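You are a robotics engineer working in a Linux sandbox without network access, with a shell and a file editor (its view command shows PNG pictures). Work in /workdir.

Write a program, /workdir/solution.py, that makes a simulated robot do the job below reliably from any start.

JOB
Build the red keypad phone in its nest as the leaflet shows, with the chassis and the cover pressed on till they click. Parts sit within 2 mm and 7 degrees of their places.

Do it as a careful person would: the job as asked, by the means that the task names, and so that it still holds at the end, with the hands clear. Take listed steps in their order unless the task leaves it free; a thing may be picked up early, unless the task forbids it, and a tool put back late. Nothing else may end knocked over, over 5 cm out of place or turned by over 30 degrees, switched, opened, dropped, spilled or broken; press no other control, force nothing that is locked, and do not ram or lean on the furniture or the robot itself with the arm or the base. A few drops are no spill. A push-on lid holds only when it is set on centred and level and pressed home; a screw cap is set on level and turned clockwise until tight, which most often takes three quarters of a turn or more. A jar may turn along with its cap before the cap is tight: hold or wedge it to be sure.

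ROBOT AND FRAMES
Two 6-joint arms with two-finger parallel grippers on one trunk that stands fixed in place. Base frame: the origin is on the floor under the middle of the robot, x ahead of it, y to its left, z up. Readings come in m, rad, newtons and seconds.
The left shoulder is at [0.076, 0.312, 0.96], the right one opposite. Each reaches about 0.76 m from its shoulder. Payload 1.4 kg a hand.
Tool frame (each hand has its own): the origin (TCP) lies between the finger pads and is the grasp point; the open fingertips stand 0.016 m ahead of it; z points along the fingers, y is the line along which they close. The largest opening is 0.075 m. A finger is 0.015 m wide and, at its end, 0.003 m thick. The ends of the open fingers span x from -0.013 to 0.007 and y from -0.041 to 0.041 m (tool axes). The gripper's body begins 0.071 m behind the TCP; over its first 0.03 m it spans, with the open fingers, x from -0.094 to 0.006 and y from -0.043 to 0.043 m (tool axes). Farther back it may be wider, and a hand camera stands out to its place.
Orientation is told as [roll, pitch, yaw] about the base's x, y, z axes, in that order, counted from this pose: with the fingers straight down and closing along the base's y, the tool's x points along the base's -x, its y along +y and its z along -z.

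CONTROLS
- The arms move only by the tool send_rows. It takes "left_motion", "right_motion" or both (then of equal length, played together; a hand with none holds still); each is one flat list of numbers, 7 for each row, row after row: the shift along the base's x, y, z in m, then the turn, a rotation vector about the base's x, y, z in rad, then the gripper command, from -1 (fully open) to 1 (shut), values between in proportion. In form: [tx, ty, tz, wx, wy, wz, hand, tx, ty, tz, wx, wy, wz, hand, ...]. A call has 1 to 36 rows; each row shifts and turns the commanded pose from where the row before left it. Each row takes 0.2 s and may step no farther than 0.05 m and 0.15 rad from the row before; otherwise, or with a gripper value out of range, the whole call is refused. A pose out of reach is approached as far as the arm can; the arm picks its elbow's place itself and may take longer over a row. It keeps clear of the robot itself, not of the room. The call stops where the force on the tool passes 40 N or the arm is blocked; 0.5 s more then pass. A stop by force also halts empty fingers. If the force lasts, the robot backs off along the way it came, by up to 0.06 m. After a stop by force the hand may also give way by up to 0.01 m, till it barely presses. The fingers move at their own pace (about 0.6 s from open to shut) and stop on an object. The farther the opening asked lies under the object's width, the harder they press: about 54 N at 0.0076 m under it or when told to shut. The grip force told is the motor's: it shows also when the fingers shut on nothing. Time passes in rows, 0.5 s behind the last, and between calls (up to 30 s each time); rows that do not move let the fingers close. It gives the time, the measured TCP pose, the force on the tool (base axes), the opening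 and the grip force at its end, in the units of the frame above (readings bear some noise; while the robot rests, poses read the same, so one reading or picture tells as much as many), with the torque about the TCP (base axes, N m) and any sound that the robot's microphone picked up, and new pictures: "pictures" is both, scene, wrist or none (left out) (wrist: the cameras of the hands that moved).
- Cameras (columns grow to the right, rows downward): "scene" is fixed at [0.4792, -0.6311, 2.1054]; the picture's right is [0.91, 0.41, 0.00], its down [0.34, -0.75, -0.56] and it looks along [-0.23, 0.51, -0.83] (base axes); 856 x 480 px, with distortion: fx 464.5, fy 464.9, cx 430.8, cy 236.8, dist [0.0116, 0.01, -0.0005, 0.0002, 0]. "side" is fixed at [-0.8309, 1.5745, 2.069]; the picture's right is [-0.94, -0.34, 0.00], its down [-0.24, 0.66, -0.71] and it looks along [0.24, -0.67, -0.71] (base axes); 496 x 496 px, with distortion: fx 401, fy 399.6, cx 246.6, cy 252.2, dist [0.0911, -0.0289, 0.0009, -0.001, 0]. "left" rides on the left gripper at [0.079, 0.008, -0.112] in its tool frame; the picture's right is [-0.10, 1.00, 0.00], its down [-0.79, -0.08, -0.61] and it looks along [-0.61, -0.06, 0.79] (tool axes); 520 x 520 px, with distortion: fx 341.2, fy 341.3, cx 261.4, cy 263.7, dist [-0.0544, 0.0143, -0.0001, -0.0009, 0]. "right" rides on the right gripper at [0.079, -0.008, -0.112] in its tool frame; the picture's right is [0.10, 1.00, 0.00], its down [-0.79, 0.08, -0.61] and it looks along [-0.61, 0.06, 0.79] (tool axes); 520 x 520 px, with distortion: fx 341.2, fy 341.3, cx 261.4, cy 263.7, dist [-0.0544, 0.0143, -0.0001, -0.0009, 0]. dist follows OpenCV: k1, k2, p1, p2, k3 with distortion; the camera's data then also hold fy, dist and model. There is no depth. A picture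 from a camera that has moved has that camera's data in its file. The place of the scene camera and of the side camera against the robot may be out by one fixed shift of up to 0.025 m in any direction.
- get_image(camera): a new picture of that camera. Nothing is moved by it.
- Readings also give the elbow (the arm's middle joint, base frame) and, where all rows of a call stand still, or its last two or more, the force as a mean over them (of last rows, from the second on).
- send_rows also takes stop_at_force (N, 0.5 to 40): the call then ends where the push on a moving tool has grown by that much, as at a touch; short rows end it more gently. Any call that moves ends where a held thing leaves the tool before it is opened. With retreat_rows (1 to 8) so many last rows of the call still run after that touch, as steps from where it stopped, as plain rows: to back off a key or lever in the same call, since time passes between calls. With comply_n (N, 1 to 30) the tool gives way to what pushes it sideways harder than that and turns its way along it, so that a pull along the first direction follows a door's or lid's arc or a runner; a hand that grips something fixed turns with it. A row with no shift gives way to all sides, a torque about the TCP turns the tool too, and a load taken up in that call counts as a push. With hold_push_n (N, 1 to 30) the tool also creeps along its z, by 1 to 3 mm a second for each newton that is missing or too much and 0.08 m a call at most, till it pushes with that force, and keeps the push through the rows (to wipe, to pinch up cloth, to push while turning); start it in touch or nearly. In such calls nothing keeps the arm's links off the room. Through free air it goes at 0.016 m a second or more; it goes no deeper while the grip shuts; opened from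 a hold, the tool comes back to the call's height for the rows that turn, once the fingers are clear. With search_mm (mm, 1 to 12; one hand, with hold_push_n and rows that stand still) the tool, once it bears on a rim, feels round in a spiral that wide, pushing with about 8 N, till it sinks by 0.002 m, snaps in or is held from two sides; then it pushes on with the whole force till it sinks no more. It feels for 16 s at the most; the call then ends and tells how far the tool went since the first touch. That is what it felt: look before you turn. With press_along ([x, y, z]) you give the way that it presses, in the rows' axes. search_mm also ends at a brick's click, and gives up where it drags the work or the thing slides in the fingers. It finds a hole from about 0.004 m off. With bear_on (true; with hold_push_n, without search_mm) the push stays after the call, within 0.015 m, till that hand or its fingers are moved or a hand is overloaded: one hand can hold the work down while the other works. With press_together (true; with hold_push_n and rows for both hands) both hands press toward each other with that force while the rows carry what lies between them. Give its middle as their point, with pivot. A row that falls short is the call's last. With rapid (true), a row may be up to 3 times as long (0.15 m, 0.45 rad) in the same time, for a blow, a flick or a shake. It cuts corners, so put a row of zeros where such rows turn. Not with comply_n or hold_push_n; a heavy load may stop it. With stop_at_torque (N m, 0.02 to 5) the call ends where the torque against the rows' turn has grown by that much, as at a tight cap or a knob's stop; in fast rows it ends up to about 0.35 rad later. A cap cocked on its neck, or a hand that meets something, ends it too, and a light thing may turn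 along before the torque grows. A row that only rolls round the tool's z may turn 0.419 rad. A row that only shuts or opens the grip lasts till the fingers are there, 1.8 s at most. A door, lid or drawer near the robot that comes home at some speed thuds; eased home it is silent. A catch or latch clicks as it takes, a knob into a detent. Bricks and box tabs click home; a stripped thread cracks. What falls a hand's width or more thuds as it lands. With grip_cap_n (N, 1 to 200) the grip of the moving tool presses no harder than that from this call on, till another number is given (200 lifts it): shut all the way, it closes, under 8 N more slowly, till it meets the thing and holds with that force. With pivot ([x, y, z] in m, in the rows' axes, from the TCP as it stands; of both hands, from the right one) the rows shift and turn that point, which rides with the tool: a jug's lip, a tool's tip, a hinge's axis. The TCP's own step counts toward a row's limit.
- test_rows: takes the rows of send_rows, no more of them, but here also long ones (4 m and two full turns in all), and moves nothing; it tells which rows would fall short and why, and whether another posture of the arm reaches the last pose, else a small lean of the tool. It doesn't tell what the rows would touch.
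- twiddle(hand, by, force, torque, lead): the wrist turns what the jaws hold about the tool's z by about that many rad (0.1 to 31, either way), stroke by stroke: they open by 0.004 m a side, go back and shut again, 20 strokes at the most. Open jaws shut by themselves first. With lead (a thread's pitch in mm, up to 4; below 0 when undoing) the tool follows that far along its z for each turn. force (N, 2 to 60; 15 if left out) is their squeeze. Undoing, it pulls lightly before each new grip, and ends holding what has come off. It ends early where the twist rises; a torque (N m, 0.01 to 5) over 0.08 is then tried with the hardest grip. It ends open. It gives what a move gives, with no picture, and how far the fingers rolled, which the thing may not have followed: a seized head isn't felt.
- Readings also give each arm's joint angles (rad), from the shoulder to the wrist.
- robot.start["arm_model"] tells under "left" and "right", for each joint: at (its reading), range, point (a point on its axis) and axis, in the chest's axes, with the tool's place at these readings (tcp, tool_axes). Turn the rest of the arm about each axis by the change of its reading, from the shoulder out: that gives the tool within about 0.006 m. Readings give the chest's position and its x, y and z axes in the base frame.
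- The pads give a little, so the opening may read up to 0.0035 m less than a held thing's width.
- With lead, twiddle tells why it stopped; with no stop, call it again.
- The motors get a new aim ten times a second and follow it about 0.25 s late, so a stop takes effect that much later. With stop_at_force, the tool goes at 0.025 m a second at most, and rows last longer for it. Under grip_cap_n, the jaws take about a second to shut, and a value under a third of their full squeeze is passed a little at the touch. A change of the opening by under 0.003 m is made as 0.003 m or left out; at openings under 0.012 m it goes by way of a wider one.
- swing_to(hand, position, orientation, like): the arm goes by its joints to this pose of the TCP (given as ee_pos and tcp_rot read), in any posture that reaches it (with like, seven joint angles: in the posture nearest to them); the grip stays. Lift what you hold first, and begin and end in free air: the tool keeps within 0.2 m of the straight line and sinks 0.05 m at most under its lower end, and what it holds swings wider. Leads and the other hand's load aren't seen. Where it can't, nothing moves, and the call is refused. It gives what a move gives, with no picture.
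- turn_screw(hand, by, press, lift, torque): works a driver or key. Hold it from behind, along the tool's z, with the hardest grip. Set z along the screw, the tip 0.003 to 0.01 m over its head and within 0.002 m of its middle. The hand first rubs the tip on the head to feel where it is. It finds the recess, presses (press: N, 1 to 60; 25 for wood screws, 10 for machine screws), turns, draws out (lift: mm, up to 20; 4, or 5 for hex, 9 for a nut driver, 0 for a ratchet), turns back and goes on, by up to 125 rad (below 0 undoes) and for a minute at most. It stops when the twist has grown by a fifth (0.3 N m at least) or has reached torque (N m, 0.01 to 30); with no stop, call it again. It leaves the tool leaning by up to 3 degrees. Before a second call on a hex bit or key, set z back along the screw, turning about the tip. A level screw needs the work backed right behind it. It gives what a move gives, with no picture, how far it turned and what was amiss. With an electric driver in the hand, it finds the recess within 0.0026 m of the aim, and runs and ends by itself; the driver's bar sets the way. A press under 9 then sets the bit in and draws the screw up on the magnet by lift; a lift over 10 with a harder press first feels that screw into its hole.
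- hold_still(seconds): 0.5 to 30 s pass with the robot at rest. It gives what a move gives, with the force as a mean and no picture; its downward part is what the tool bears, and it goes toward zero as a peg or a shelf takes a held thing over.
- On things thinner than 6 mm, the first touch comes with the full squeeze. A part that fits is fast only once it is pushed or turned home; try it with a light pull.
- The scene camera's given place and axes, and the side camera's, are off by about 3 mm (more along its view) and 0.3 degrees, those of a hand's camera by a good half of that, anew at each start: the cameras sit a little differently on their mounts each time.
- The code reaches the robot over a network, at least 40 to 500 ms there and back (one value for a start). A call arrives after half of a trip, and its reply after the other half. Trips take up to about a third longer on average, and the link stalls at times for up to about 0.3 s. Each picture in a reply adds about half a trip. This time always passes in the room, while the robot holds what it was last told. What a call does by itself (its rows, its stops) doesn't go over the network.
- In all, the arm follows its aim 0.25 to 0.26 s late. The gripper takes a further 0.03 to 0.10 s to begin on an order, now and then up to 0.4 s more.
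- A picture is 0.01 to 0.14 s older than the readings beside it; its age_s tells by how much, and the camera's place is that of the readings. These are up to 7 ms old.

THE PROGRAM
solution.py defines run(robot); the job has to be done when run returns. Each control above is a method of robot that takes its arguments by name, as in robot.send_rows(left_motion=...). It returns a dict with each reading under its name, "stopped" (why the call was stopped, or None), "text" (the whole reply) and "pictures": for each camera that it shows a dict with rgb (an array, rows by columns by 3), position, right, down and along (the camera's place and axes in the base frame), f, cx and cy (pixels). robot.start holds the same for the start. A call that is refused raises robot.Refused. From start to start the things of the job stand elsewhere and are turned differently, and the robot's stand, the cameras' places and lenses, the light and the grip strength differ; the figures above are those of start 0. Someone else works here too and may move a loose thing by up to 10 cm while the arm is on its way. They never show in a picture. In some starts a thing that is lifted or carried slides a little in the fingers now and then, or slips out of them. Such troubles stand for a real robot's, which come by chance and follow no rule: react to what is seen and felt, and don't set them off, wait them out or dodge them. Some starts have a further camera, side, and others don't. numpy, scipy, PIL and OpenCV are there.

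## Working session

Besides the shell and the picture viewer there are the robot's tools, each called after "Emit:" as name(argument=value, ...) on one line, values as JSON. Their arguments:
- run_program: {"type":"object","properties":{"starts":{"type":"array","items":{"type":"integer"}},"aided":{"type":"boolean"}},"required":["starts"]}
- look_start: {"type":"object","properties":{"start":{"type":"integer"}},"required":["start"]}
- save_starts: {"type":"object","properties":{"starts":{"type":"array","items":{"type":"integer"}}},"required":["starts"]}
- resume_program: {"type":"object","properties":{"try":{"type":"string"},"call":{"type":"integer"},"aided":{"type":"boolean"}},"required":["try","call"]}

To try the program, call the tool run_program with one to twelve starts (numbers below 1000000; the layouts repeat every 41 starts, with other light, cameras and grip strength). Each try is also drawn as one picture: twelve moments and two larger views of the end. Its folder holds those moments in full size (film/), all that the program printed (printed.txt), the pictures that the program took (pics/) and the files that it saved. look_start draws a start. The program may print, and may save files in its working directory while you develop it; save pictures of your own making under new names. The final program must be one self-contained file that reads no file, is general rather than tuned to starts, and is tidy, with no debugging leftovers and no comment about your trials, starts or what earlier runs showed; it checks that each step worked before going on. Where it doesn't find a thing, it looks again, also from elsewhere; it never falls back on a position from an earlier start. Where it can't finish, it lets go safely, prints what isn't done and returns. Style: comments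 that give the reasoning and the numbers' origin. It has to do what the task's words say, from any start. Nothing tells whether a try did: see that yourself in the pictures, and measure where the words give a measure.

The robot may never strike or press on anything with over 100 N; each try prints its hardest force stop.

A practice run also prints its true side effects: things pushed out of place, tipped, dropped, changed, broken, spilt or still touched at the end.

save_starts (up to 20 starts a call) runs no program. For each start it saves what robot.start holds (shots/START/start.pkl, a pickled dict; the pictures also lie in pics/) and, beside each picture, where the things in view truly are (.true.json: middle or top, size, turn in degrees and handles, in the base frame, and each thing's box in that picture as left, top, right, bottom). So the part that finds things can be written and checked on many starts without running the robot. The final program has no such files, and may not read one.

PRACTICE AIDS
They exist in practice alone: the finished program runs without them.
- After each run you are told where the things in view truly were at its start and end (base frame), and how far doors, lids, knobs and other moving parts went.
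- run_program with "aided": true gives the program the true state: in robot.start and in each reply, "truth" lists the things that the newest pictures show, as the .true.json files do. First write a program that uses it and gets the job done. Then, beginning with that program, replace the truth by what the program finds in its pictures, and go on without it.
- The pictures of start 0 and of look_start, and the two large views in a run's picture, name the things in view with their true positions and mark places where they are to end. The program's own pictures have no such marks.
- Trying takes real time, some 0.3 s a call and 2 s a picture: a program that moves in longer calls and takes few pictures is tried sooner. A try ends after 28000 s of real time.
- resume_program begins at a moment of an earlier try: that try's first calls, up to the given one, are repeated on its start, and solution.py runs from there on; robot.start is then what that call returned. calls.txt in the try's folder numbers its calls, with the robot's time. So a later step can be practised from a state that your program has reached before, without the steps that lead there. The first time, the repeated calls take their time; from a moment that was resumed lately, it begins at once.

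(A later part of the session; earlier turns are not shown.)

View /workdir/runs/057_start324/film.png

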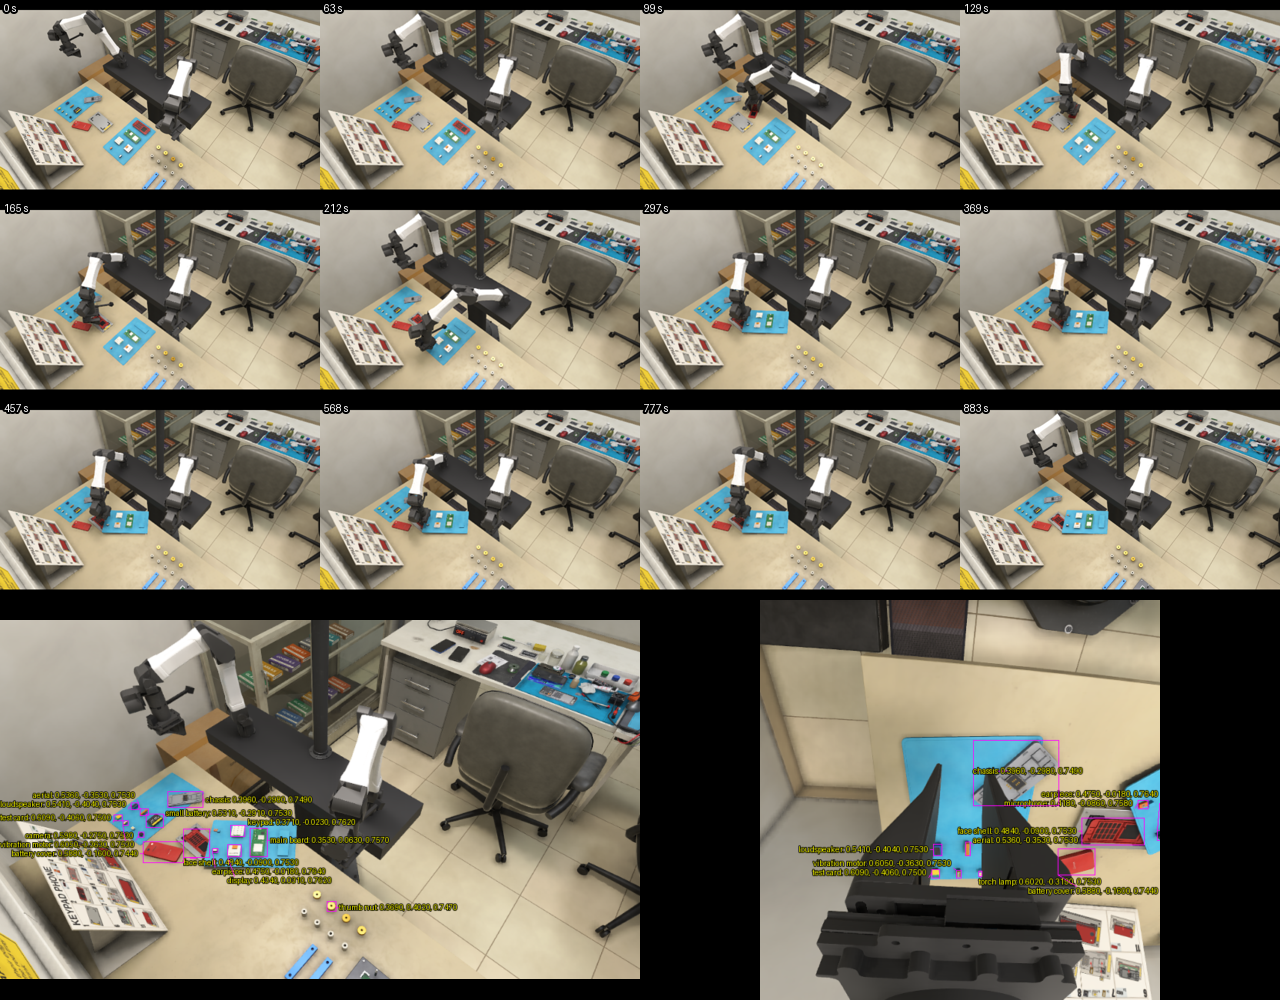

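View /workdir/runs/057_start327/film.png

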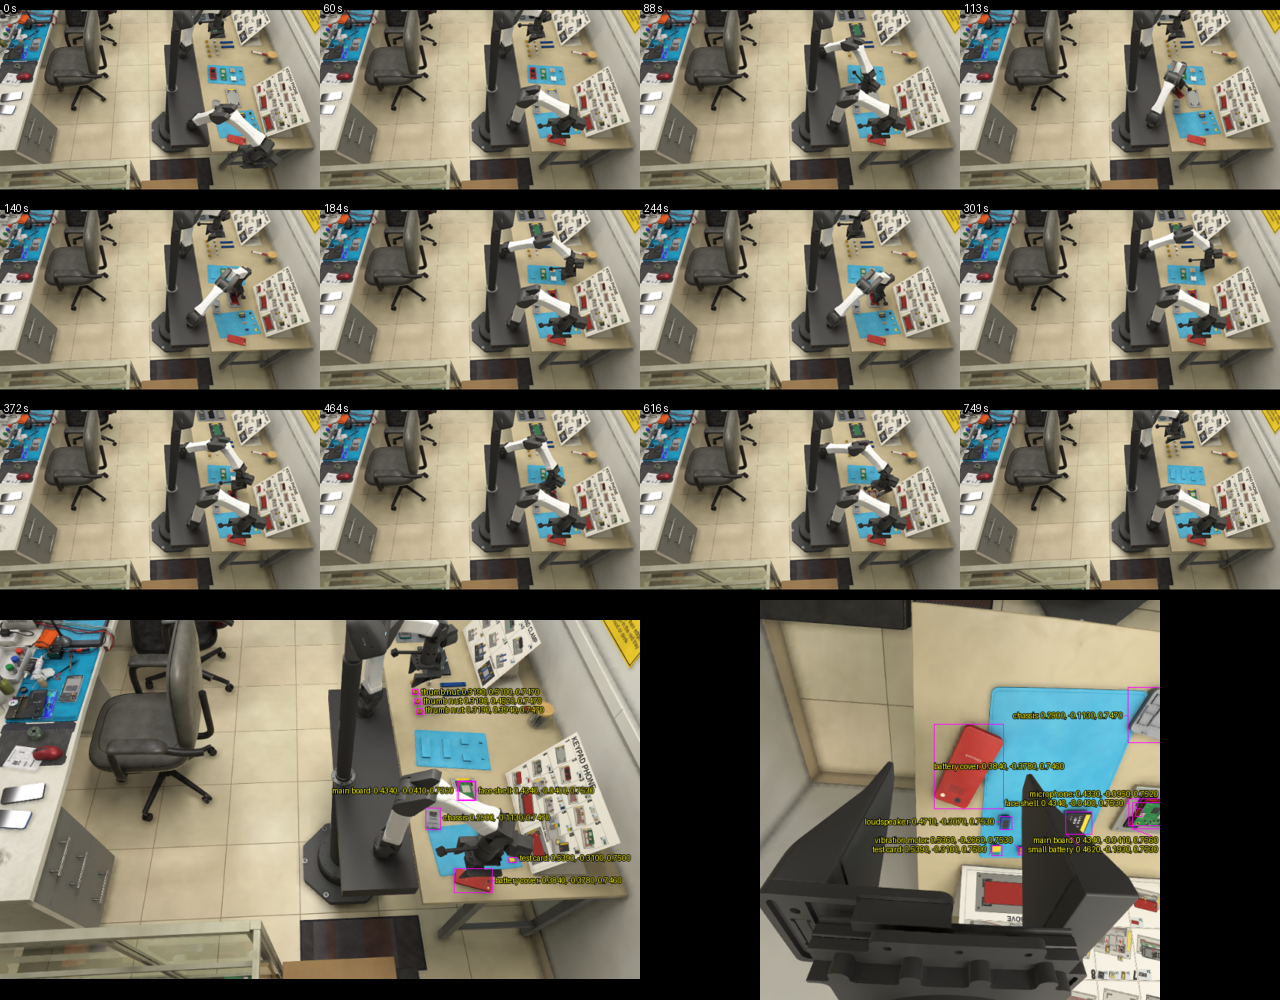

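```bash
cd /workdir && ls runs/057_start324/pics | head -60 | tr '\n' ' '; echo; ls runs/057_start327/pics | tail -60 | tr '\n' ' '; echo; cat runs/057_start324/pics/$(ls runs/057_start324/pics | grep json | sed -n 12p); sed -n 75,135p runs/057_start324/calls.txt | tr '\n' ';'; cat dev/hooks.py dev/run1.py
```

```text
000_left.json 000_left.png 000_right.json 000_right.png 000_scene.json 000_scene.png 000_side.json 000_side.png 001_left.json 001_left.png 002_left.json 002_left.png 004_left.json 004_left.png 007_right.json 007_right.png 009_right.json 009_right.png 010_right.json 010_right.png 015_left.json 015_left.png 018_left.json 018_left.png 032_left.json 032_left.png 033_left.json 033_left.png 034_left.json 034_left.png 041_left.json 041_left.png 045_right.json 045_right.png 048_right.json 048_right.png 058_right.json 058_right.png 060_right.json 060_right.png 061_right.json 061_right.png 068_right.json 068_right.png 075_right.json 075_right.png 080_right.json 080_right.png 081_right.json 081_right.png 087_left.json 087_left.png 089_left.json 089_left.png 101_left.json 101_left.png 116_left.json 116_left.png 117_left.json 117_left.png 
349_right.json 349_right.png 353_left.json 353_left.png 355_left.json 355_left.png 367_left.json 367_left.png 368_left.json 368_left.png 369_left.json 369_left.png 381_left.json 381_left.png 392_left.json 392_left.png 396_left.json 396_left.png 397_left.json 397_left.png 399_left.json 399_left.png 400_left.json 400_left.png 402_left.json 402_left.png 404_left.json 404_left.png 412_left.json 412_left.png 413_left.json 413_left.png 414_left.json 414_left.png 422_left.json 422_left.png 429_left.json 429_left.png 433_left.json 433_left.png 435_left.json 435_left.png 437_left.json 437_left.png 439_left.json 439_left.png 441_left.json 441_left.png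 443_left.json 443_left.png 445_left.json 445_left.png 448_left.json 448_left.png 450_left.json 450_left.png 452_left.json 452_left.png 454_left.json 454_left.png 
{"position": [0.3413, 0.2357, 0.887], "right": [0.9958, -0.0916, -0.0003], "down": [-0.0734, -0.7999, 0.5955], "along": [-0.0549, -0.593, -0.8033], "f": 341.2, "cx": 261.4, "cy": 263.7, "fy": 341.3, "dist": [-0.0544, 0.0143, -0.0001, -0.0009, 0], "model": "radial", "age_s": 0.026}75 194.7 s send_rows;76 195.8 s send_rows;77 196.8 s send_rows;78 197.8 s send_rows;79 198.8 s send_rows;80 199.8 s send_rows;81 200.8 s send_rows;82 202.5 s send_rows;83 203.5 s send_rows;84 204.5 s send_rows;85 205.5 s send_rows;86 206.5 s send_rows;87 207.5 s send_rows;88 208.6 s send_rows;89 209.6 s send_rows;90 210.8 s send_rows;91 211.9 s send_rows;92 212.9 s send_rows;93 213.9 s send_rows;94 214.9 s send_rows;95 218.1 s send_rows;96 223.1 s send_rows;97 226.5 s send_rows;98 227.5 s send_rows;99 229.2 s send_rows;100 231.2 s send_rows;101 232.6 s send_rows;102 239.6 s send_rows;103 239.9 s test_rows;104 244.6 s send_rows;105 246.5 s test_rows;106 248.9 s send_rows;107 251.4 s send_rows;108 253.0 s send_rows;109 254.6 s send_rows;110 256.2 s send_rows;111 257.9 s send_rows;112 259.5 s send_rows;113 261.1 s send_rows;114 262.8 s send_rows;115 264.4 s send_rows;116 266.0 s send_rows;117 267.6 s send_rows;118 269.3 s send_rows;119 270.8 s send_rows;120 271.8 s send_rows;121 272.8 s send_rows;122 274.3 s send_rows;123 275.8 s send_rows;124 277.3 s send_rows;125 278.8 s send_rows;126 280.4 s send_rows;127 281.9 s send_rows;128 282.9 s send_rows;129 284.4 s send_rows;130 285.4 s send_rows;131 286.9 s send_rows;132 288.4 s send_rows;133 289.9 s send_rows;134 291.5 s send_rows;135 292.5 s send_rows;
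# ---- dev hooks
import pickle, os, time, json, traceback
np.set_printoptions(precision=1, suppress=True, linewidth=220, floatmode='fixed')
DEV = dict(calls=0, looks=0, clock=0.0)
def note(*a):
    if a[0] in ('spot',) and not CONFIG.get('spots'): return
    with open('log.txt', 'a') as fh:
        print(f"[{DEV['calls']}|{DEV['looks']}|{DEV['clock']:.0f}]", *[f'{x:.2f}' if isinstance(x, (float, np.floating)) else (f'({x[0]:.2g} {x[1]})' if isinstance(x, tuple) and len(x) == 2 else x) for x in a], file=fh)
def truth(part):
    t = DEV.get('truth', {}).get(part.name)
    return '' if not t else f"T[{t['centre'][0]*1000:.0f} {t['centre'][1]*1000:.0f} {t['foot_top_z'][0]*1000-740:.0f} y{t['yaw']:.0f} t{t.get('tilt', 0)}]"
class Spy:
    def __init__(s, robot): s.r = robot; s.start = robot.start; s.Refused = robot.Refused
    def __getattr__(s, name):
        f = getattr(s.r, name)
        def call(**kw):
            s.n = vars(s).get('n', 0) + 1
            if s.n > CONFIG.get('most', 1200) or DEV['clock'] > CONFIG.get('clock', 9999): raise RuntimeError('call budget')
            o = f(**kw); DEV['calls'] += 1; DEV['clock'] = o.get('clock') or DEV['clock']
            if o.get('truth') and o.get('pictures'): DEV['truth'] = {t['name']: t for t in o['truth']}
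            extra = [l for l in o['text'].split('\n') if not l.startswith(('left_', 'right_', 'clock', 'chest', 'pictures', 'truth', 'taken')) and l.strip() != 'taken' and 'joints allow' not in l and 'stops so far' not in l and 'every row is in' not in l and 'would fall short' not in l and 'head pan' not in l]
            if extra: note('   reply:', ' / '.join(extra)[:300])
            with open('replies.pkl', 'ab') as fh: pickle.dump((DEV['calls'], name, kw, {k: v for k, v in o.items() if k != 'pictures'}), fh)
            return o
        return call
def state_of(world):
    name = lambda t: t.name if t else None
    things = list(world.things.values()) + [t for a in world.arms.values() for t in (a.hand, a.camera)]
    return dict(things={t.name: {**{k: v for k, v in vars(t).items() if k not in ('shape', 'host')}, 'host': name(t.host)} for t in things},
                known=[t.name for t in world.known], world={k: v for k, v in vars(world).items() if k not in ('arms', 'things', 'known')},
                arms={s: {k: (name(v) if k == 'load' else v) for k, v in vars(a).items() if k not in ('robot', 'hand', 'camera')} for s, a in world.arms.items()})
def load_state(world, st):
    things = {t.name: t for t in list(world.things.values()) + [t for a in world.arms.values() for t in (a.hand, a.camera)]}
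    for n, d in st['things'].items(): vars(things[n]).update({**d, 'host': things.get(d['host'])})
    world.known = [things[n] for n in st['known']]; vars(world).update(st['world'])
    for s, d in st['arms'].items(): vars(world.arms[s]).update({**d, 'load': things.get(d.get('load'))})
def record(world, arm, root, view, edges):
    DEV['looks'] += 1
    os.makedirs('looks', exist_ok=True)
    st = state_of(world)
    for a in st['arms'].values(): a['reply'] = {k: v for k, v in a['reply'].items() if k != 'pictures'}
    e = None if edges is None else dict(u=view.pixels(edges.in_camera()), r=edges.misses(), w=edges.weight, t=edges.trust, owner=[edges.things[i].name for i in edges.owner])
    pic = dict(rgb=cv2.imencode('.png', view.rgb)[1], f=view.focal[0], fy=view.focal[1], cx=view.centre[0], cy=view.centre[1], dist=view.dist)
    pickle.dump(dict(state=st, side=arm.side, root=root.name, pic=pic, opening=view.opening, read=view.read, edges=e, truth=DEV.get('truth'), calls=DEV['calls']), open(f"looks/{DEV['looks']:03d}.pkl", 'wb'))
    if edges is None or edges.agreement()[0] < 0.5: note('   weak look', root.name, edges and edges.agreement())
def checkpoint(world, index):
    pickle.dump(dict(state=state_of(world), dev=DEV, index=index), open(f'check{index}.pkl', 'wb'))
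    note('=== step', index, STEPS[index].part if index < len(STEPS) else 'end')
def begin(robot):
    spy = Spy(robot)
    if CONFIG.get('resume'):
        folder, index = CONFIG['resume']
        spy.start = pickle.load(open(f'/workdir/runs/{folder}/start.pkl', 'rb'))
        if CONFIG.get('look'):
            ck = pickle.load(open(f"/workdir/runs/{folder}/looks/{CONFIG['look']:03d}.pkl", 'rb')); DEV.update(calls=ck['calls'], looks=CONFIG['look'], truth=ck['truth'] or {})
        else:
            ck = pickle.load(open(f'/workdir/runs/{folder}/check{index}.pkl', 'rb')); DEV.update(ck['dev'])
        job = Job(spy); load_state(job.world, ck['state'])
    else:
        job, index = Job(spy), None
    pickle.dump(spy.start, open('start.pkl', 'wb'))
    return job, index
def run(robot):
    job, index = begin(robot)
    try:
        if index is None:
            job.world.survey(); index = 0
        for i in range(index, CONFIG.get('until', len(STEPS))):
            checkpoint(job.world, i)
            if i == 6 and CONFIG.get('redo') and int(robot.start['left_ee_pos'][0] * 1e4) % CONFIG['redo'] == 0:
                note('FORCED REDO'); job.check_under(STEPS[6]); job.dismount(BOARD); job.assemble(BOARD)
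            job.assemble(STEPS[i])
        checkpoint(job.world, i + 1)
        job.withdraw()
        print('done', DEV['calls'], DEV['looks'])
    except Exception: print(''.join(traceback.format_exc().splitlines(True)[-5:]))
```

```bash
cd /workdir && cat src/30_vision.py src/25_models.py
```

```text
# ------------------------------------------------------------------ seeing

SURE = (0, 0, 0, 0, 0, 0)


def tints(rgb):
    """Colours as log ratios of red and blue to green, which shade leaves alone, and log brightness."""
    logs = np.log(np.asarray(rgb, np.float32) + 12)
    return np.stack([logs[..., 0] - logs[..., 1], logs[..., 2] - logs[..., 1], logs.mean(-1)], -1)


def hues(rgb):
    """Tints with the brightness played down: a shadow can reverse its step at an edge, but not the hue's."""
    return tints(rgb) * np.float32([1, 1, 0.4])


class Thing:
    """A rigid thing: its shape, and its place in the frame of its host.

    The host is what carries it (a mat, the nest, the chassis, a hand), or None for what lies
    on the bench. Pictures may move the place away from the expected one as far as the doubt
    allows: the standard deviations of three shifts (mm) and three turns (degrees), in its own axes.
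    """

    def __init__(self, name, shape, place, doubt=SURE, host=None):
        self.name, self.shape = name, shape
        self.put(place, doubt, host)

    def put(self, place, doubt, host=None):
        self.place, self.expected, self.host = place, place, host
        self.doubt = np.array(doubt, float) * [MM, MM, MM, DEG, DEG, DEG]

    def lay(self, frame, doubt, host=None):
        """The same for a place in the base frame."""
        self.put(inverse(host.frame) @ frame if host else frame, doubt, host)

    def chain(self):
        return [self] + (self.host.chain() if self.host else [])

    @property
    def frame(self):
        return self.host.frame @ self.place if self.host else self.place


class View:
    """One picture of a hand's camera; the camera is a Thing riding on the hand."""

    def __init__(self, picture, camera, opening):
        self.camera, self.opening, self.cast = camera, opening, np.zeros(3)
        self.rgb = picture['rgb']
        self.size = np.array(self.rgb.shape[1::-1])
        self.focal = np.array([picture['f'], picture.get('fy', picture['f'])])
        self.centre = np.array([picture['cx'], picture['cy']])
        self.dist = np.array(picture.get('dist', np.zeros(5)), float)
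        self.smooth = cv2.GaussianBlur(self.rgb.astype(np.float32), (0, 0), 0.6)
        self.free = self.free_of_hand()
        # How much darker a pixel is than its surroundings, scaled to compare with the step at an edge.
        light = np.log(self.smooth.mean(2) + 12)
        self.darkness = 250 * (cv2.GaussianBlur(light, (0, 0), 2.5) - cv2.GaussianBlur(light, (0, 0), 0.9))

    def pin(self, thing):
        """Keep this view where it is against a thing, whatever the hand does next."""
        self.camera = Thing('eye', None, inverse(thing.frame) @ self.camera.frame, SURE, thing)
        return self

    def pixels(self, points):
        """Where points, given in the camera's axes, show in the picture."""
        depth = np.maximum(points[..., 2], 1e-3)
        x, y = np.clip(points[..., 0] / depth, -2, 2), np.clip(points[..., 1] / depth, -2, 2)
        k1, k2, p1, p2, k3 = self.dist
        r2 = x * x + y * y
        gain = 1 + r2 * (k1 + r2 * (k2 + r2 * k3))
        bent = np.stack([x * gain + 2 * p1 * x * y + p2 * (r2 + 2 * x * x),
                         y * gain + p1 * (r2 + 2 * y * y) + 2 * p2 * x * y], -1)
        return bent * self.focal + self.centre

    def project(self, points):
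        return self.pixels(apply(inverse(self.camera.frame), points))

    def free_of_hand(self, margin=3):
        """Mask of the pixels that neither fingers nor gripper body hide."""
        hidden = np.zeros(self.rgb.shape[:2], np.uint8)
        for side in (-1, 1):
            for piece in FINGER_PIECES:
                corners = finger_points(piece, side, self.opening)
                outline = self.pixels(apply(inverse(self.camera.place), corners))
                cv2.fillConvexPoly(hidden, cv2.convexHull(np.round(outline).astype(np.int32)), 1)
        hidden[int(self.centre[1] + BODY_BELOW * self.focal[1]):] = 1
        hidden[[0, -1]] = hidden[:, [0, -1]] = 1
        return cv2.dilate(hidden, np.ones((2 * margin + 1,) * 2, np.uint8)) == 0

    def shows(self, pixels):
        index = np.clip(np.round(pixels), 0, self.size - 1).astype(int)
        return self.free[index[..., 1], index[..., 0]]

    def colours(self, pixels):
        grid = pixels.astype(np.float32)
        return cv2.remap(self.smooth, grid[..., 0], grid[..., 1], cv2.INTER_CUBIC,
                         borderMode=cv2.BORDER_REPLICATE)


def cast(things, origin, rays):
    """Trace rays through the things' blocks: (length, colour, thing index) of the first hits."""
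    length = np.where(rays[:, 2] < 0, (BENCH_Z - origin[2]) / np.minimum(rays[:, 2], -1e-6), 1e3)
    colour = np.tile(np.array(BENCH, float), (len(rays), 1))
    owner = np.full(len(rays), -1)
    for number, thing in enumerate(things):
        shape, back = thing.shape, inverse(thing.frame)
        start = apply(back, origin)
        local = rays @ back[:3, :3].T
        rate = 1 / np.where(np.abs(local) < 1e-9, 1e-9, local)
        a, b = (shape.low.min(0) - start) * rate, (shape.high.max(0) - start) * rate
        near = np.nonzero(np.minimum(a, b).max(1) <= np.maximum(a, b).min(1))[0]
        if not len(near):
            continue
        low, high, middle, straight, radius, wall = (values[:len(shape.colour)] for values in (
            shape.low, shape.high, shape.middle, shape.straight, shape.radius, shape.wall))
        a, b = (low - start) * rate[near, None], (high - start) * rate[near, None]
        entries = np.minimum(a, b)
        entry, leave = entries.max(2), np.maximum(a, b).min(2)
        on_top = entries[..., 2] == entry
        # How far inside the rounded outline the ray is, on entering and on leaving a block.
        inside = []
        for way in (entry, leave):
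            beyond = np.abs(start[:2] + way[..., None] * local[near, None, :2] - middle) - straight
            outside = np.maximum(beyond, 0)
            inside.append(radius - np.hypot(outside[..., 0], outside[..., 1]) - np.minimum(beyond.max(2), 0))
        hits = (entry <= leave) & (entry > 0) & (np.maximum(*inside) > -1e-7)
        hollow = inside[0] > wall
        on_top = np.where(hollow, inside[1] > 1e-6, on_top)
        entry = np.where(hits, np.where(hollow, leave, entry), np.inf)
        block, rows = entry.argmin(1), np.arange(len(near))
        first = entry[rows, block] < length[near]
        rows, block, near = rows[first], block[first], near[first]
        length[near], owner[near] = entry[rows, block], number
        colour[near] = shape.colour[block] * np.where(on_top[rows, block], 1, SIDE_SHADE)[:, None]
    return length, colour, owner


class Edges:
    """The points of the things' edges that a view should show, with the colour step at each."""

    def __init__(self, view, things, tracked=None):
        self.view, self.things = view, things
        camera = view.camera.frame
        found = []
        for number, thing in enumerate(things):
            if tracked is not None and thing not in tracked:
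                continue
            shape, to_camera = thing.shape, inverse(camera) @ thing.frame
            points = apply(to_camera, shape.points)
            pixels = view.pixels(points)
            along = view.pixels(apply(to_camera, shape.points + shape.along * shape.spacing[:, None])) - pixels
            spacing = np.linalg.norm(along, axis=1) + 1e-9
            # About one point in 3.5 px: closer ones would only repeat each other.
            keep = (points[:, 2] > 0.03) & view.shows(pixels) & (shape.lot < spacing / (3.5 if shape.size[0] > 0.03 else 1.5))
            normal = along[keep, ::-1] / spacing[keep, None] * [-1, 1]
            found.append((np.full(keep.sum(), number), np.nonzero(keep)[0], points[keep], normal, shape.lines[keep]))
        owner, index, points, normal, lines = (np.concatenate(column) for column in zip(*found))
        across = np.array([-2.2, -0.7, 0.7, 2.2])
        rays = np.repeat((points / points[:, 2:])[:, None], 4, 1)
        rays[..., :2] += normal[:, None] * across[:, None] / view.focal
        depth, colour, hit = cast(things, camera[:3, 3], rays.reshape(-1, 3) @ camera[:3, :3].T)
        depth, colour, hit = depth.reshape(-1, 4), colour.reshape(-1, 4, 3), hit.reshape(-1, 4)
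        steps = np.diff(hues(colour), axis=1)
        # The three steps' strengths, in brightness or in hue, on the scale of the colour values.
        sizes = np.maximum(np.linalg.norm(np.diff(colour, axis=1), axis=2), 300 * np.linalg.norm(steps[..., :2], axis=2))
        strength, beside = sizes[:, 1], sizes[:, [0, 2]].max(1)
        seen = (hit[:, 1:3] == owner[:, None]).any(1) & (depth[:, 1:3].min(1) > points[:, 2] - 1.5 * MM)
        # A second edge right beside this one would pull it off its place.
        keep = seen & np.choose(lines + 1, [colour.max((1, 2)) < 180, (strength > 45) & (beside < 0.6 * strength),
                                            sizes.max(1) < 45])
        strength[lines != 0], beside[lines != 0] = 120, 0
        self.owner, self.index, self.normal = owner[keep], index[keep], normal[keep]
        self.lines = lines[keep]
        self.step = steps[keep, 1] / (np.linalg.norm(steps[keep, 1], axis=1, keepdims=True) + 1e-9)
        self.trust = np.minimum(strength[keep] / 120, 1) / (1 + 3 * beside[keep] / strength[keep])
        self.local = np.zeros((len(self.owner), 3))
        for number in np.unique(self.owner):
            mine = self.owner == number
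            self.local[mine] = things[number].shape.points[self.index[mine]]
            self.trust[mine] *= things[number].shape.trust[self.index[mine]]

    def in_camera(self):
        points, back = np.zeros_like(self.local), inverse(self.view.camera.frame)
        for number in np.unique(self.owner):
            mine = self.owner == number
            points[mine] = apply(back @ self.things[number].frame, self.local[mine])
        return points

    def search(self, reach):
        """Find each edge in the picture, up to reach pixels to either side."""
        pixels = self.view.pixels(self.in_camera())
        across = np.arange(-reach - 1, reach + 1.01, 0.5)
        line = pixels[:, None] + self.normal[:, None] * across[:, None]
        sideways = (self.normal[:, ::-1] * [1, -1])[:, None]
        profile = sum(self.view.colours(line + sideways * shift) for shift in (-1, 0, 1)) / 3
        size = np.linalg.norm(profile[:, 2:] - profile[:, :-2], axis=2)
        hue = hues(np.maximum(profile, 0))
        slope = cv2.blur(hue[:, 2:] - hue[:, :-2], (3, 1))
        match = (slope * self.step[:, None]).sum(2) / (np.linalg.norm(slope, axis=2) + 1e-6)
        score = size * np.clip(0.3 + match, 0, 1)
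        grid = line[:, 1:-1].astype(np.float32)
        shade = cv2.remap(self.view.darkness, grid[..., 0], grid[..., 1], cv2.INTER_CUBIC) * self.lines[:, None]
        score = np.where(self.lines[:, None], shade.clip(0), score)
        middle = score[:, 1:-1]
        peaks = (middle >= score[:, :-2]) & (middle > score[:, 2:]) & self.view.shows(line[:, 2:-2])
        ranked = np.sqrt(middle) * peaks * np.exp(-0.5 * (across[2:-2] / reach) ** 2)
        best, rows = ranked.argmax(1) + 1, np.arange(len(pixels))
        before, peak, after = score[rows, best - 1], score[rows, best], score[rows, best + 1]
        fine = np.clip(0.25 * (before - after) / np.minimum(before - 2 * peak + after, -1e-6), -0.5, 0.5)
        self.found = pixels + self.normal * (across[best + 1] + fine)[:, None]
        self.weight = self.trust * (ranked.max(1) > 0) * np.clip((peak - 4) / 16, 0, 1)

    def misses(self):
        return ((self.view.pixels(self.in_camera()) - self.found) * self.normal).sum(1)

    def slopes(self, free):
        """How each miss changes with a step of each of the free things."""
        camera, points = self.view.camera, self.in_camera()
        push = np.c_[self.normal * self.view.focal, np.zeros(len(points))] / points[:, 2:]
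        push[:, 2] = -(push[:, :2] * points[:, :2]).sum(1) / points[:, 2]
        columns = []
        for thing in free:
            moved = np.array([thing in other.chain() for other in self.things], float)[self.owner]
            moved -= thing in camera.chain()
            to_thing = inverse(thing.frame) @ camera.frame
            local_push = push @ to_thing[:3, :3].T * moved[:, None]
            columns += [local_push, np.cross(apply(to_thing, points), local_push)]
        return np.hstack(columns)

    def agreement(self, thing=None, within=1.0):
        """(share, number) of the expected edge points that the picture has where they should be."""
        mine = np.ones(len(self.owner), bool) if thing is None else self.owner == self.things.index(thing)
        good = (np.abs(self.misses()) < within) & (self.weight > 0.25 * self.trust) & mine
        return self.trust[good].sum() / max(self.trust[mine].sum(), 1e-6), int(good.sum())


def fit_views(views, things, free, reaches, tracked=None, blur=1.0):
    """Move the free things, within their doubt, till the edges lie on those of the pictures.

    Neighbouring points err together, so each counts as if it were good to blur pixels only.
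    """
    firmness = np.concatenate([1 / np.maximum(thing.doubt, 1e-7) ** 2 for thing in free])
    for number, reach in enumerate(reaches):
        if number == 0 or reaches[number - 1] > 3:
            found = [edges for edges in (Edges(view, things, tracked) for view in views) if len(edges.owner) >= 8]
        if not found:
            break
        for edges in found:
            edges.search(reach)
        for scale in (reach / 2, reach / 3, reach / 4):
            misses, slopes, weight = (np.concatenate(column) for column in zip(
                *[(edges.misses(), edges.slopes(free), edges.weight) for edges in found]))
            weight = weight / (1 + (misses / scale) ** 2) ** 2 / (blur * max(1, reach / 3)) ** 2
            off = np.concatenate([step_between(thing.expected, thing.place) for thing in free])
            normal = slopes.T @ (slopes * weight[:, None]) + np.diag(firmness)
            steps = -np.linalg.solve(normal, slopes.T @ (weight * misses) + firmness * off)
            for thing, step in zip(free, steps.reshape(-1, 6)):
                thing.place = nudged(thing.place, step)
    return found


def fit(view, things, free, reaches, tracked=None):
    """The same for one picture: its edges, or None if it should show too few."""
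    found = fit_views([view], things, free, reaches, tracked)
    return found[0] if found else None


def likeness(edges, points, pick, blur):
    """How well the picture bears out the picked edge points, for each set of places in the camera's axes."""
    view = edges.view
    blurred = cv2.GaussianBlur(hues(view.smooth), (0, 0), blur)
    slope = np.dstack([cv2.Sobel(blurred, -1, 1, 0), cv2.Sobel(blurred, -1, 0, 1)]) / 8
    slope *= view.free[..., None] / (np.linalg.norm(slope, axis=2, keepdims=True) + 0.035 / blur)
    shades = [cv2.GaussianBlur((sign * view.darkness).clip(0), (0, 0), 0.7 * blur) for sign in (1, -1)]
    slope = np.dstack([slope, *(view.free * shade / (shade + 10) for shade in shades)])
    lines = edges.lines[pick, None]
    wanted = np.c_[(edges.normal[pick, :, None] * edges.step[pick, None]).reshape(-1, 6) * (lines == 0), lines == [1, -1]]
    wanted = wanted.astype(np.float32)
    scores = []
    for batch in np.array_split(points, 1 + len(points) // 500):
        index = np.clip(np.round(view.pixels(batch)), 0, view.size - 1).astype(int)
        scores.append(np.maximum(np.einsum('tpc,pc->tp', slope[index[..., 1], index[..., 0]], wanted), 0).mean(1))
    return np.concatenate(scores)


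def strongest(edges, count):
    """A spread of the most trusted edge points."""
    return np.argsort(-edges.trust * (1 + np.cos(np.arange(len(edges.trust)) * 2.4)))[:count]


def camera_turns(view, things, span, tracked=None, count=3):
    """The turns of the camera, up to span about each axis, that best lay the edges on the picture."""
    edges = Edges(view, things, tracked)
    if len(edges.owner) < 8:
        return []
    pick = strongest(edges, 220)
    # 0.8 degrees are 5 px, the width of the blurred edges; a roll moves them half as far.
    tilts, rolls = (np.arange(-round(span / step), round(span / step) + 1) * step
                    for step in (0.8 * DEG, 1.6 * DEG))
    turns = np.stack(np.meshgrid(tilts, tilts, rolls), -1).reshape(-1, 3)
    scores = likeness(edges, edges.in_camera()[pick].astype(np.float32) @ turn(turns).astype(np.float32), pick, 2.5)
    best = []
    while len(best) < count and scores.max() > 0:
        best.append(turns[scores.argmax()])
        scores[np.linalg.norm((turns - best[-1]) * [1, 1, 0.5], axis=1) < 1.7 * DEG] = 0
    return best


def slide_to_fit(views, things, part, sag=0.0):
    """Try the part at all shifts and turns in its own plane, up to three times its doubt, and lower by up to sag."""
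    # Steps of about a pixel at the part's rim.
    pace = np.array([0.4 * MM, 0.4 * MM, 0.8 * MM, 0.8 * MM / np.hypot(*part.shape.size[:2])])
    doubt = np.maximum(part.doubt[[0, 1, 2, 5]], pace / 3)
    counts = np.minimum(np.round(3 * doubt / pace), [12, 12, 0, 6])
    ranges = [np.arange(-count - more, count + 1) for count, more in zip(counts, [0, 0, round(sag / pace[2]), 0])]
    steps = np.stack(np.meshgrid(*ranges), -1).reshape(-1, 4) * pace
    scores = np.full(len(steps), 1e-9)
    for view in views:
        edges = Edges(view, things, [part])
        if len(edges.owner) >= 4:
            pick = strongest(edges, 120)
            moved = edges.local[pick] @ turn(steps[:, 3:] * [0, 0, -1]) + steps[:, None, :3]
            scores += likeness(edges, apply(inverse(view.camera.frame) @ part.frame, moved).astype(np.float32), pick, 0.7)
    part.place = part.place @ flat_pose(*steps[(scores * (1 - 0.01 * ((steps / doubt) ** 2).sum(1))).argmax()])


# The parts as measured in close pictures, in mm. A part's x runs from the earpiece end of the
# phone to its microphone end, and its origin is the middle of its underside.
SHAPES = {
    'nest': Shape(slab(163.1, 91.5, 0, 7.85, PLATE, trust=0), patch(163.1, 91.5, 7.9, PLATE, trust=0.5),
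                  patch(9.05, 51.9, 9.1, YELLOW, (-75.45, 0)),
                  *[slab(24.85, 4.75, 8.1, 11.5, BLACK, (x * 54.83, y * 30)) for x in (-1, 1) for y in (-1, 1)],
                  *[slab(4.45, 16.45, 8.1, 11.5, BLACK, (x * 65, y * 19.7)) for x in (-1, 1) for y in (-1, 1)]),
    'face shell': Shape(slab(124.2, 54.2, 0, 4.1, RED, radius=8, wall=1.5),
                        patch(34.8, 33.8, 2.1, SMOKE, (-23.45, 0), 1), patch(2.9, 11.8, 2.1, SMOKE, (-53.4, 0), 1.4),
                        *[patch(6.5, 11.6, 2.1, SMOKE, (7.45 + 8.2 * row, y), 1.2)
                          for row in range(5) for y in (-13, 0, 13)]),
    'earpiece': Shape(slab(9.8, 18, 0.6, 4.5, BLACK), patch(7.85, 15.3, 5.15, STEEL),
                      *[patch(2, 2.3, 5.3, GOLD, (0, y)) for y in (-5, 5)]),
    'microphone': Shape(slab(9, 12.9, 1.1, 4.85, ORANGE), disc(5.8, 5.25, STEEL)),
    'display': Shape(slab(42, 39.9, 0, 5.05, STEEL, trust=0), patch(42, 39.9, 5.1, STEEL),
                     patch(15.7, 18, 5.35, ORANGE, (13.3, 0)), patch(3.1, 14, 5.4, BLACK, (6.9, 0))),
    'keypad': Shape(slab(44, 42, 0, 4.55, WHITE, trust=0), patch(44, 42, 4.6, WHITE), patch(2.9, 24, 5.1, GREEN, (-20, 0)),
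                    *[disc(3.05, 5, GREY, (7.95 * row + 0.4, y)) for row in range(-2, 3) for y in (-13, 0, 13)]),
    'main board': Shape(slab(116.2, 47.3, 0.3, 1.25, GREEN), patch(32, 30, 3.2, STEEL, (-26, 0)),
                        patch(18, 21, 3.2, STEEL, (17, -6.5)), patch(7.7, 8.6, 2.95, STEEL, (54.1, 0))),
    'chassis': Shape(slab(124, 54, 0, 7.2, GREY, radius=8), slab(17.4, 27.6, 7.2, 10.6, SLATE, (-2.7, 0), trust=0),
                     *[patch(1.5, 2.7, 10.95, GOLD, (x, y)) for x in (-5.4, -2.8, -0.2) for y in (-4, 4)],
                     *[patch(3.3, 2.1, 7.45, GOLD, (10.7, y)) for y in (-4, 0, 4)],
                     ridge(13.45, 11, 7.65, (-50.8, 15.6)), ridge(15.4, 14.8, 7.65, (-50.8, -8.2)),
                     ridge(17.3, 26, 7.65, (-33.1, 0)), ridge(12, 17.9, 7.4, (-18.3, 0)),
                     ridge(40.3, 46.1, 7.65, (28, 0)), ridge(10.4, 32, 7.65, (53.4, 0)),
                     ridge(16.8, 27.7, 12, (-2.7, 0), bright=True)),
    'vibration motor': Shape(slab(8.9, 16.1, 0.65, 4.35, BRASS), patch(5.15, 12.6, 4.9, STEEL, radius=0.8)),
    'torch lamp': Shape(slab(11, 9.1, 0.3, 5.45, WHITE), disc(4.2, 5.9, YELLOW)),
    'camera': Shape(slab(13.3, 13.3, 1.2, 5.1, BLACK), slab(13.3, 13.3, 0.2, 1.2, BRASS, trust=0)),
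    'aerial': Shape(slab(6.8, 29.9, 0.4, 5.8, ORANGE)),
    'loudspeaker': Shape(slab(14.6, 23.6, 0.5, 5.7, NAVY), patch(9.7, 19, 6.2, SLATE, radius=3.5)),
    'test card': Shape(slab(15.2, 24.85, 0.3, 0.8, TEAL), patch(15.2, 16.75, 0.85, YELLOW, (0, -4.05))),
    'small battery': Shape(slab(38.1, 44.1, 0.5, 5.75, BLACK), patch(7.3, 40.4, 6.1, YELLOW, (-13.55, 0))),
    'battery cover': Shape(slab(124, 54, 0, 8.1, RED, radius=8), disc(6.8, 9.1, WHITE, (-50.6, 15.55)),
                           disc(9.2, 9.5, SMOKE, (-50.8, -8.2))),
}

# Each mat is a kit tray: its parts lie on risers at these spots, about 10 mm over the bench.
RISER_TOP = {'left mat': 10, 'right mat': 10.3}
KITS = {'left mat': {'face shell': (0, -108.1), 'main board': (0, -22.2), 'display': (-42.1, 56),
                     'keypad': (42.1, 56), 'earpiece': (-42.1, 122.1), 'microphone': (42.1, 122.1)},
        'right mat': {'small battery': (-56, 51.9), 'aerial': (6.1, 51.9), 'loudspeaker': (58.1, 51.9),
                      'camera': (-66.1, 120), 'torch lamp': (-22, 120), 'vibration motor': (22.1, 120),
                      'test card': (66.2, 120)}}
# A riser is about 0.8 times as long and as wide as its part.
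SHAPES.update({mat: Shape(slab(190, 300, 0, 3, BLUE, radius=8),
                          *[slab(*SHAPES[name].size[:2] * 0.8 / MM, 3, RISER_TOP[mat], BLUE, spot, trust=0)
                            for name, spot in kit.items()]) for mat, kit in KITS.items()})
```

```bash
cd /workdir && cat > tools/pics.py <<'EOF'
import sys,glob,cv2,numpy as np,os
run,lo,hi,out=sys.argv[1],int(sys.argv[2]),int(sys.argv[3]),sys.argv[4]
n=int(sys.argv[5]) if len(sys.argv)>5 else 3
fs=[f for f in sorted(glob.glob(f'/workdir/runs/{run}/pics/*.png')) if lo<=int(os.path.basename(f).split('_')[0])<=hi]
ims=[]
for f in fs:
    im=np.ascontiguousarray(cv2.imread(f)[::-1,::-1]); im=cv2.resize(im,(520,520))[100:]
    cv2.putText(im,os.path.basename(f)[:-4],(5,410),0,0.6,(0,255,255),2); ims.append(im)
while len(ims)%n: ims.append(ims[0]*0)
cv2.imwrite('/workdir/view/'+out,np.vstack([np.hstack(ims[i:i+n]) for i in range(0,len(ims),n)])); print(len(fs))
EOF
python tools/pics.py 057_start324 87 135 a.png; python tools/pics.py 057_start327 422 445 b.png;  ls runs/057_start324/pics | grep png | sed -n 26,60p | tr '\n' ' '
```

```text
9
9
087_left.png 089_left.png 101_left.png 116_left.png 117_left.png 118_left.png 124_left.png 128_right.png 130_right.png 176_right.png 209_right.png 241_right.png 244_right.png 246_right.png 290_right.png 322_right.png 353_right.png 356_right.png 360_right.png 363_right.png 365_right.png 409_right.png 440_right.png 471_right.png 475_right.png 477_right.png 520_right.png 551_right.png 582_right.png 585_right.png 589_right.png 592_right.png 
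```

View /workdir/view/a.png

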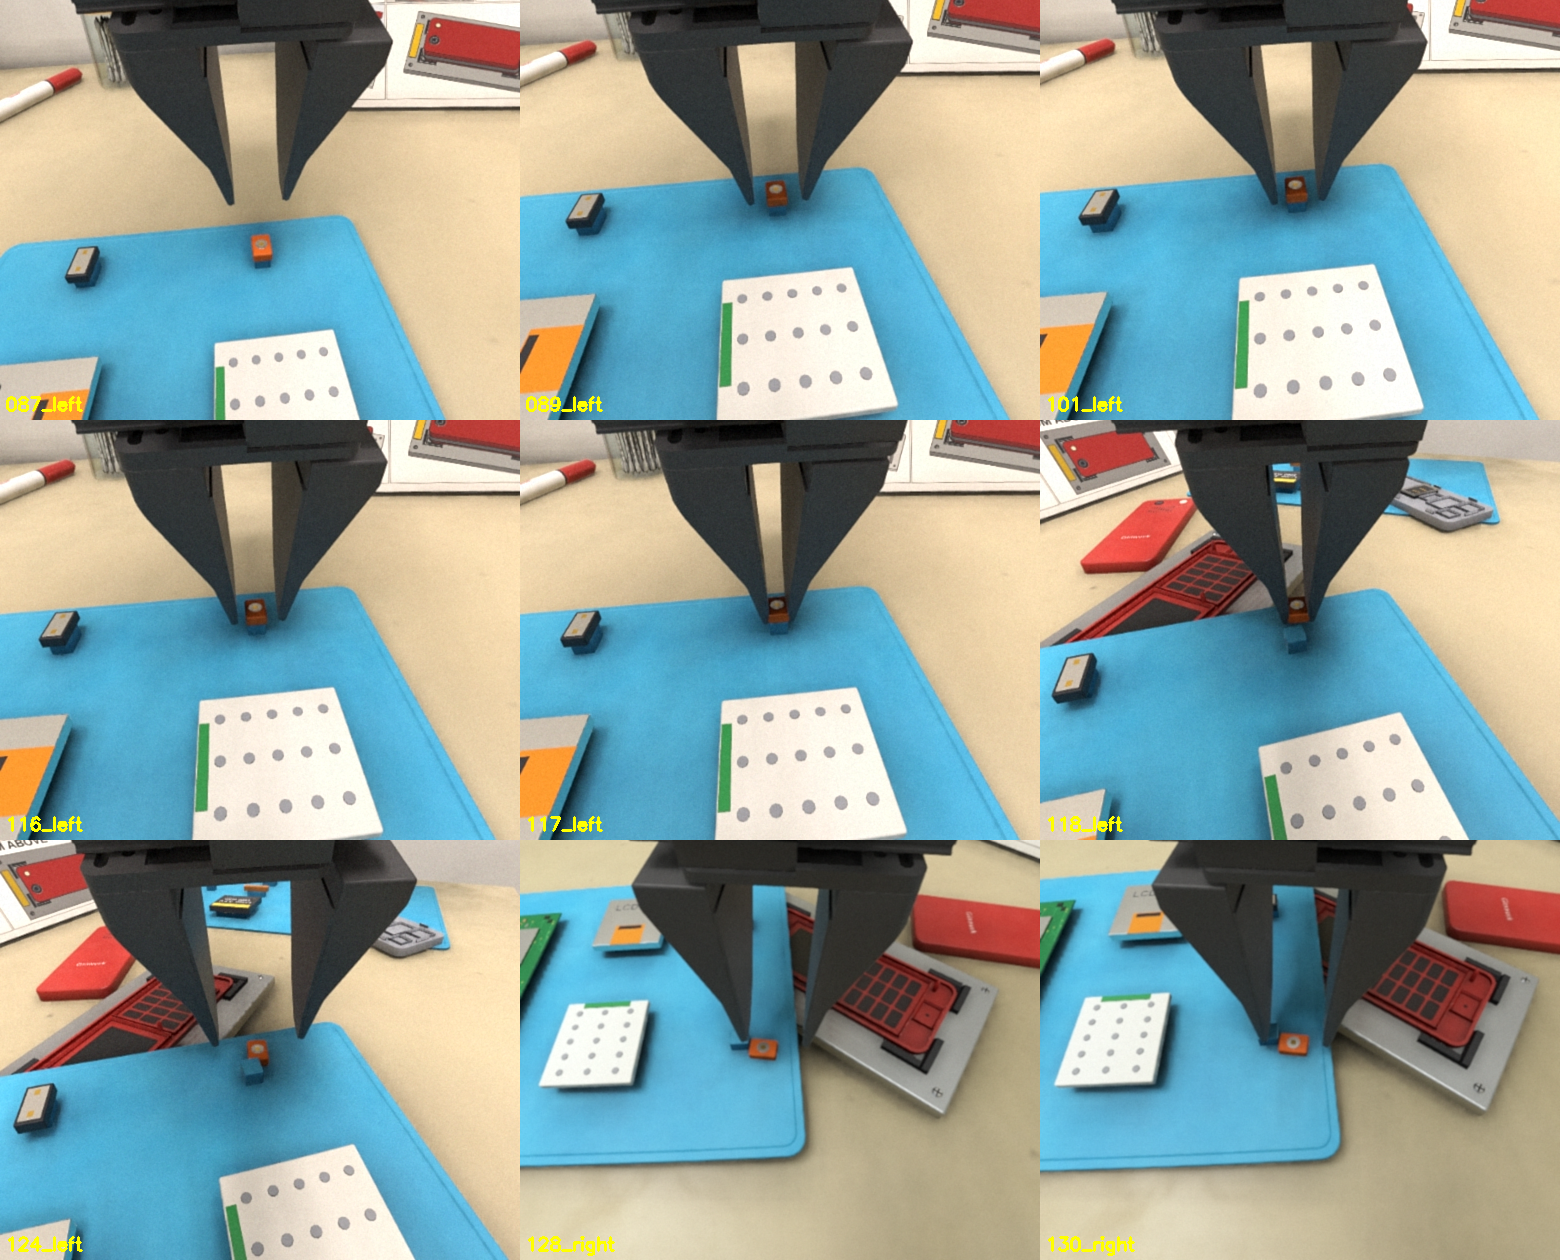

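View /workdir/view/b.png

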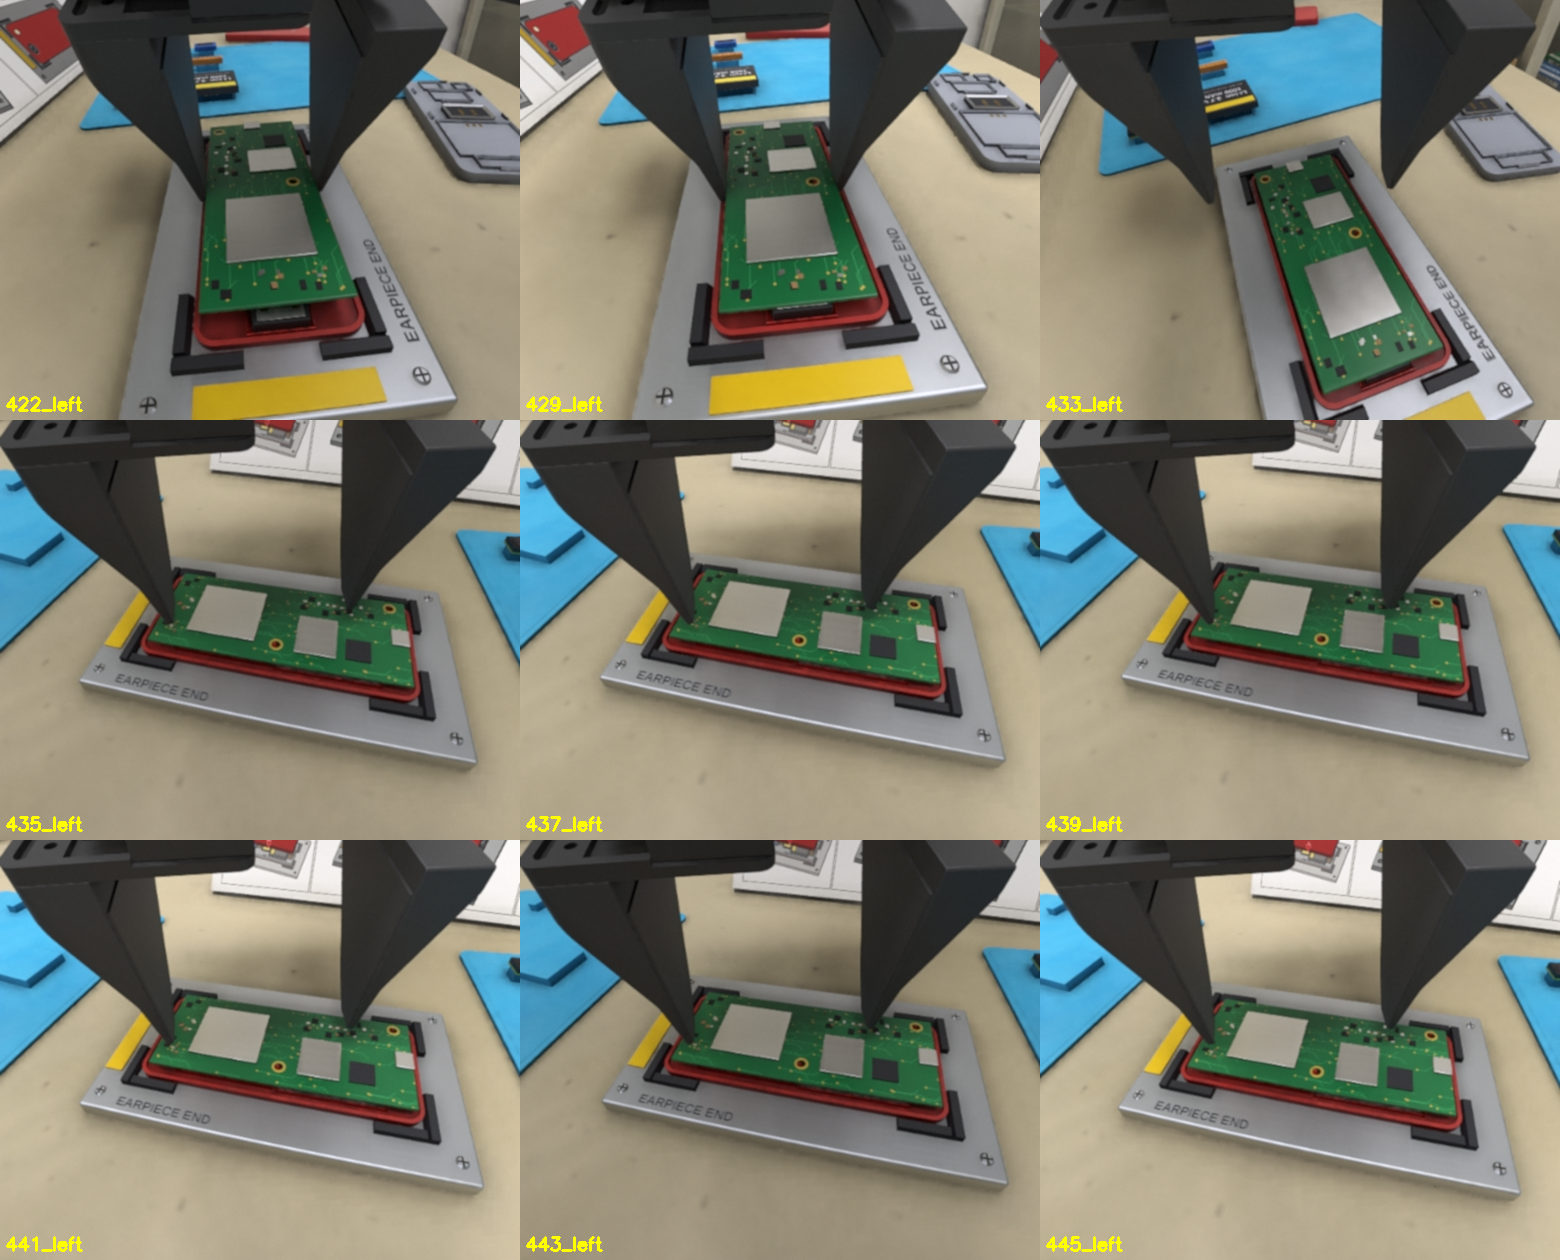

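Emit:
save_starts(starts=[327,324,309,321])

```text
shots/327: start.pkl, pics/000_scene.true.json, pics/000_right.true.json, pics/000_left.true.json, pics/000_side.true.json
shots/324: start.pkl, pics/000_scene.true.json, pics/000_right.true.json, pics/000_left.true.json, pics/000_side.true.json
shots/309: start.pkl, pics/000_scene.true.json, pics/000_right.true.json, pics/000_left.true.json, pics/000_side.true.json
shots/321: start.pkl, pics/000_scene.true.json, pics/000_right.true.json, pics/000_left.true.json, pics/000_side.true.json
```

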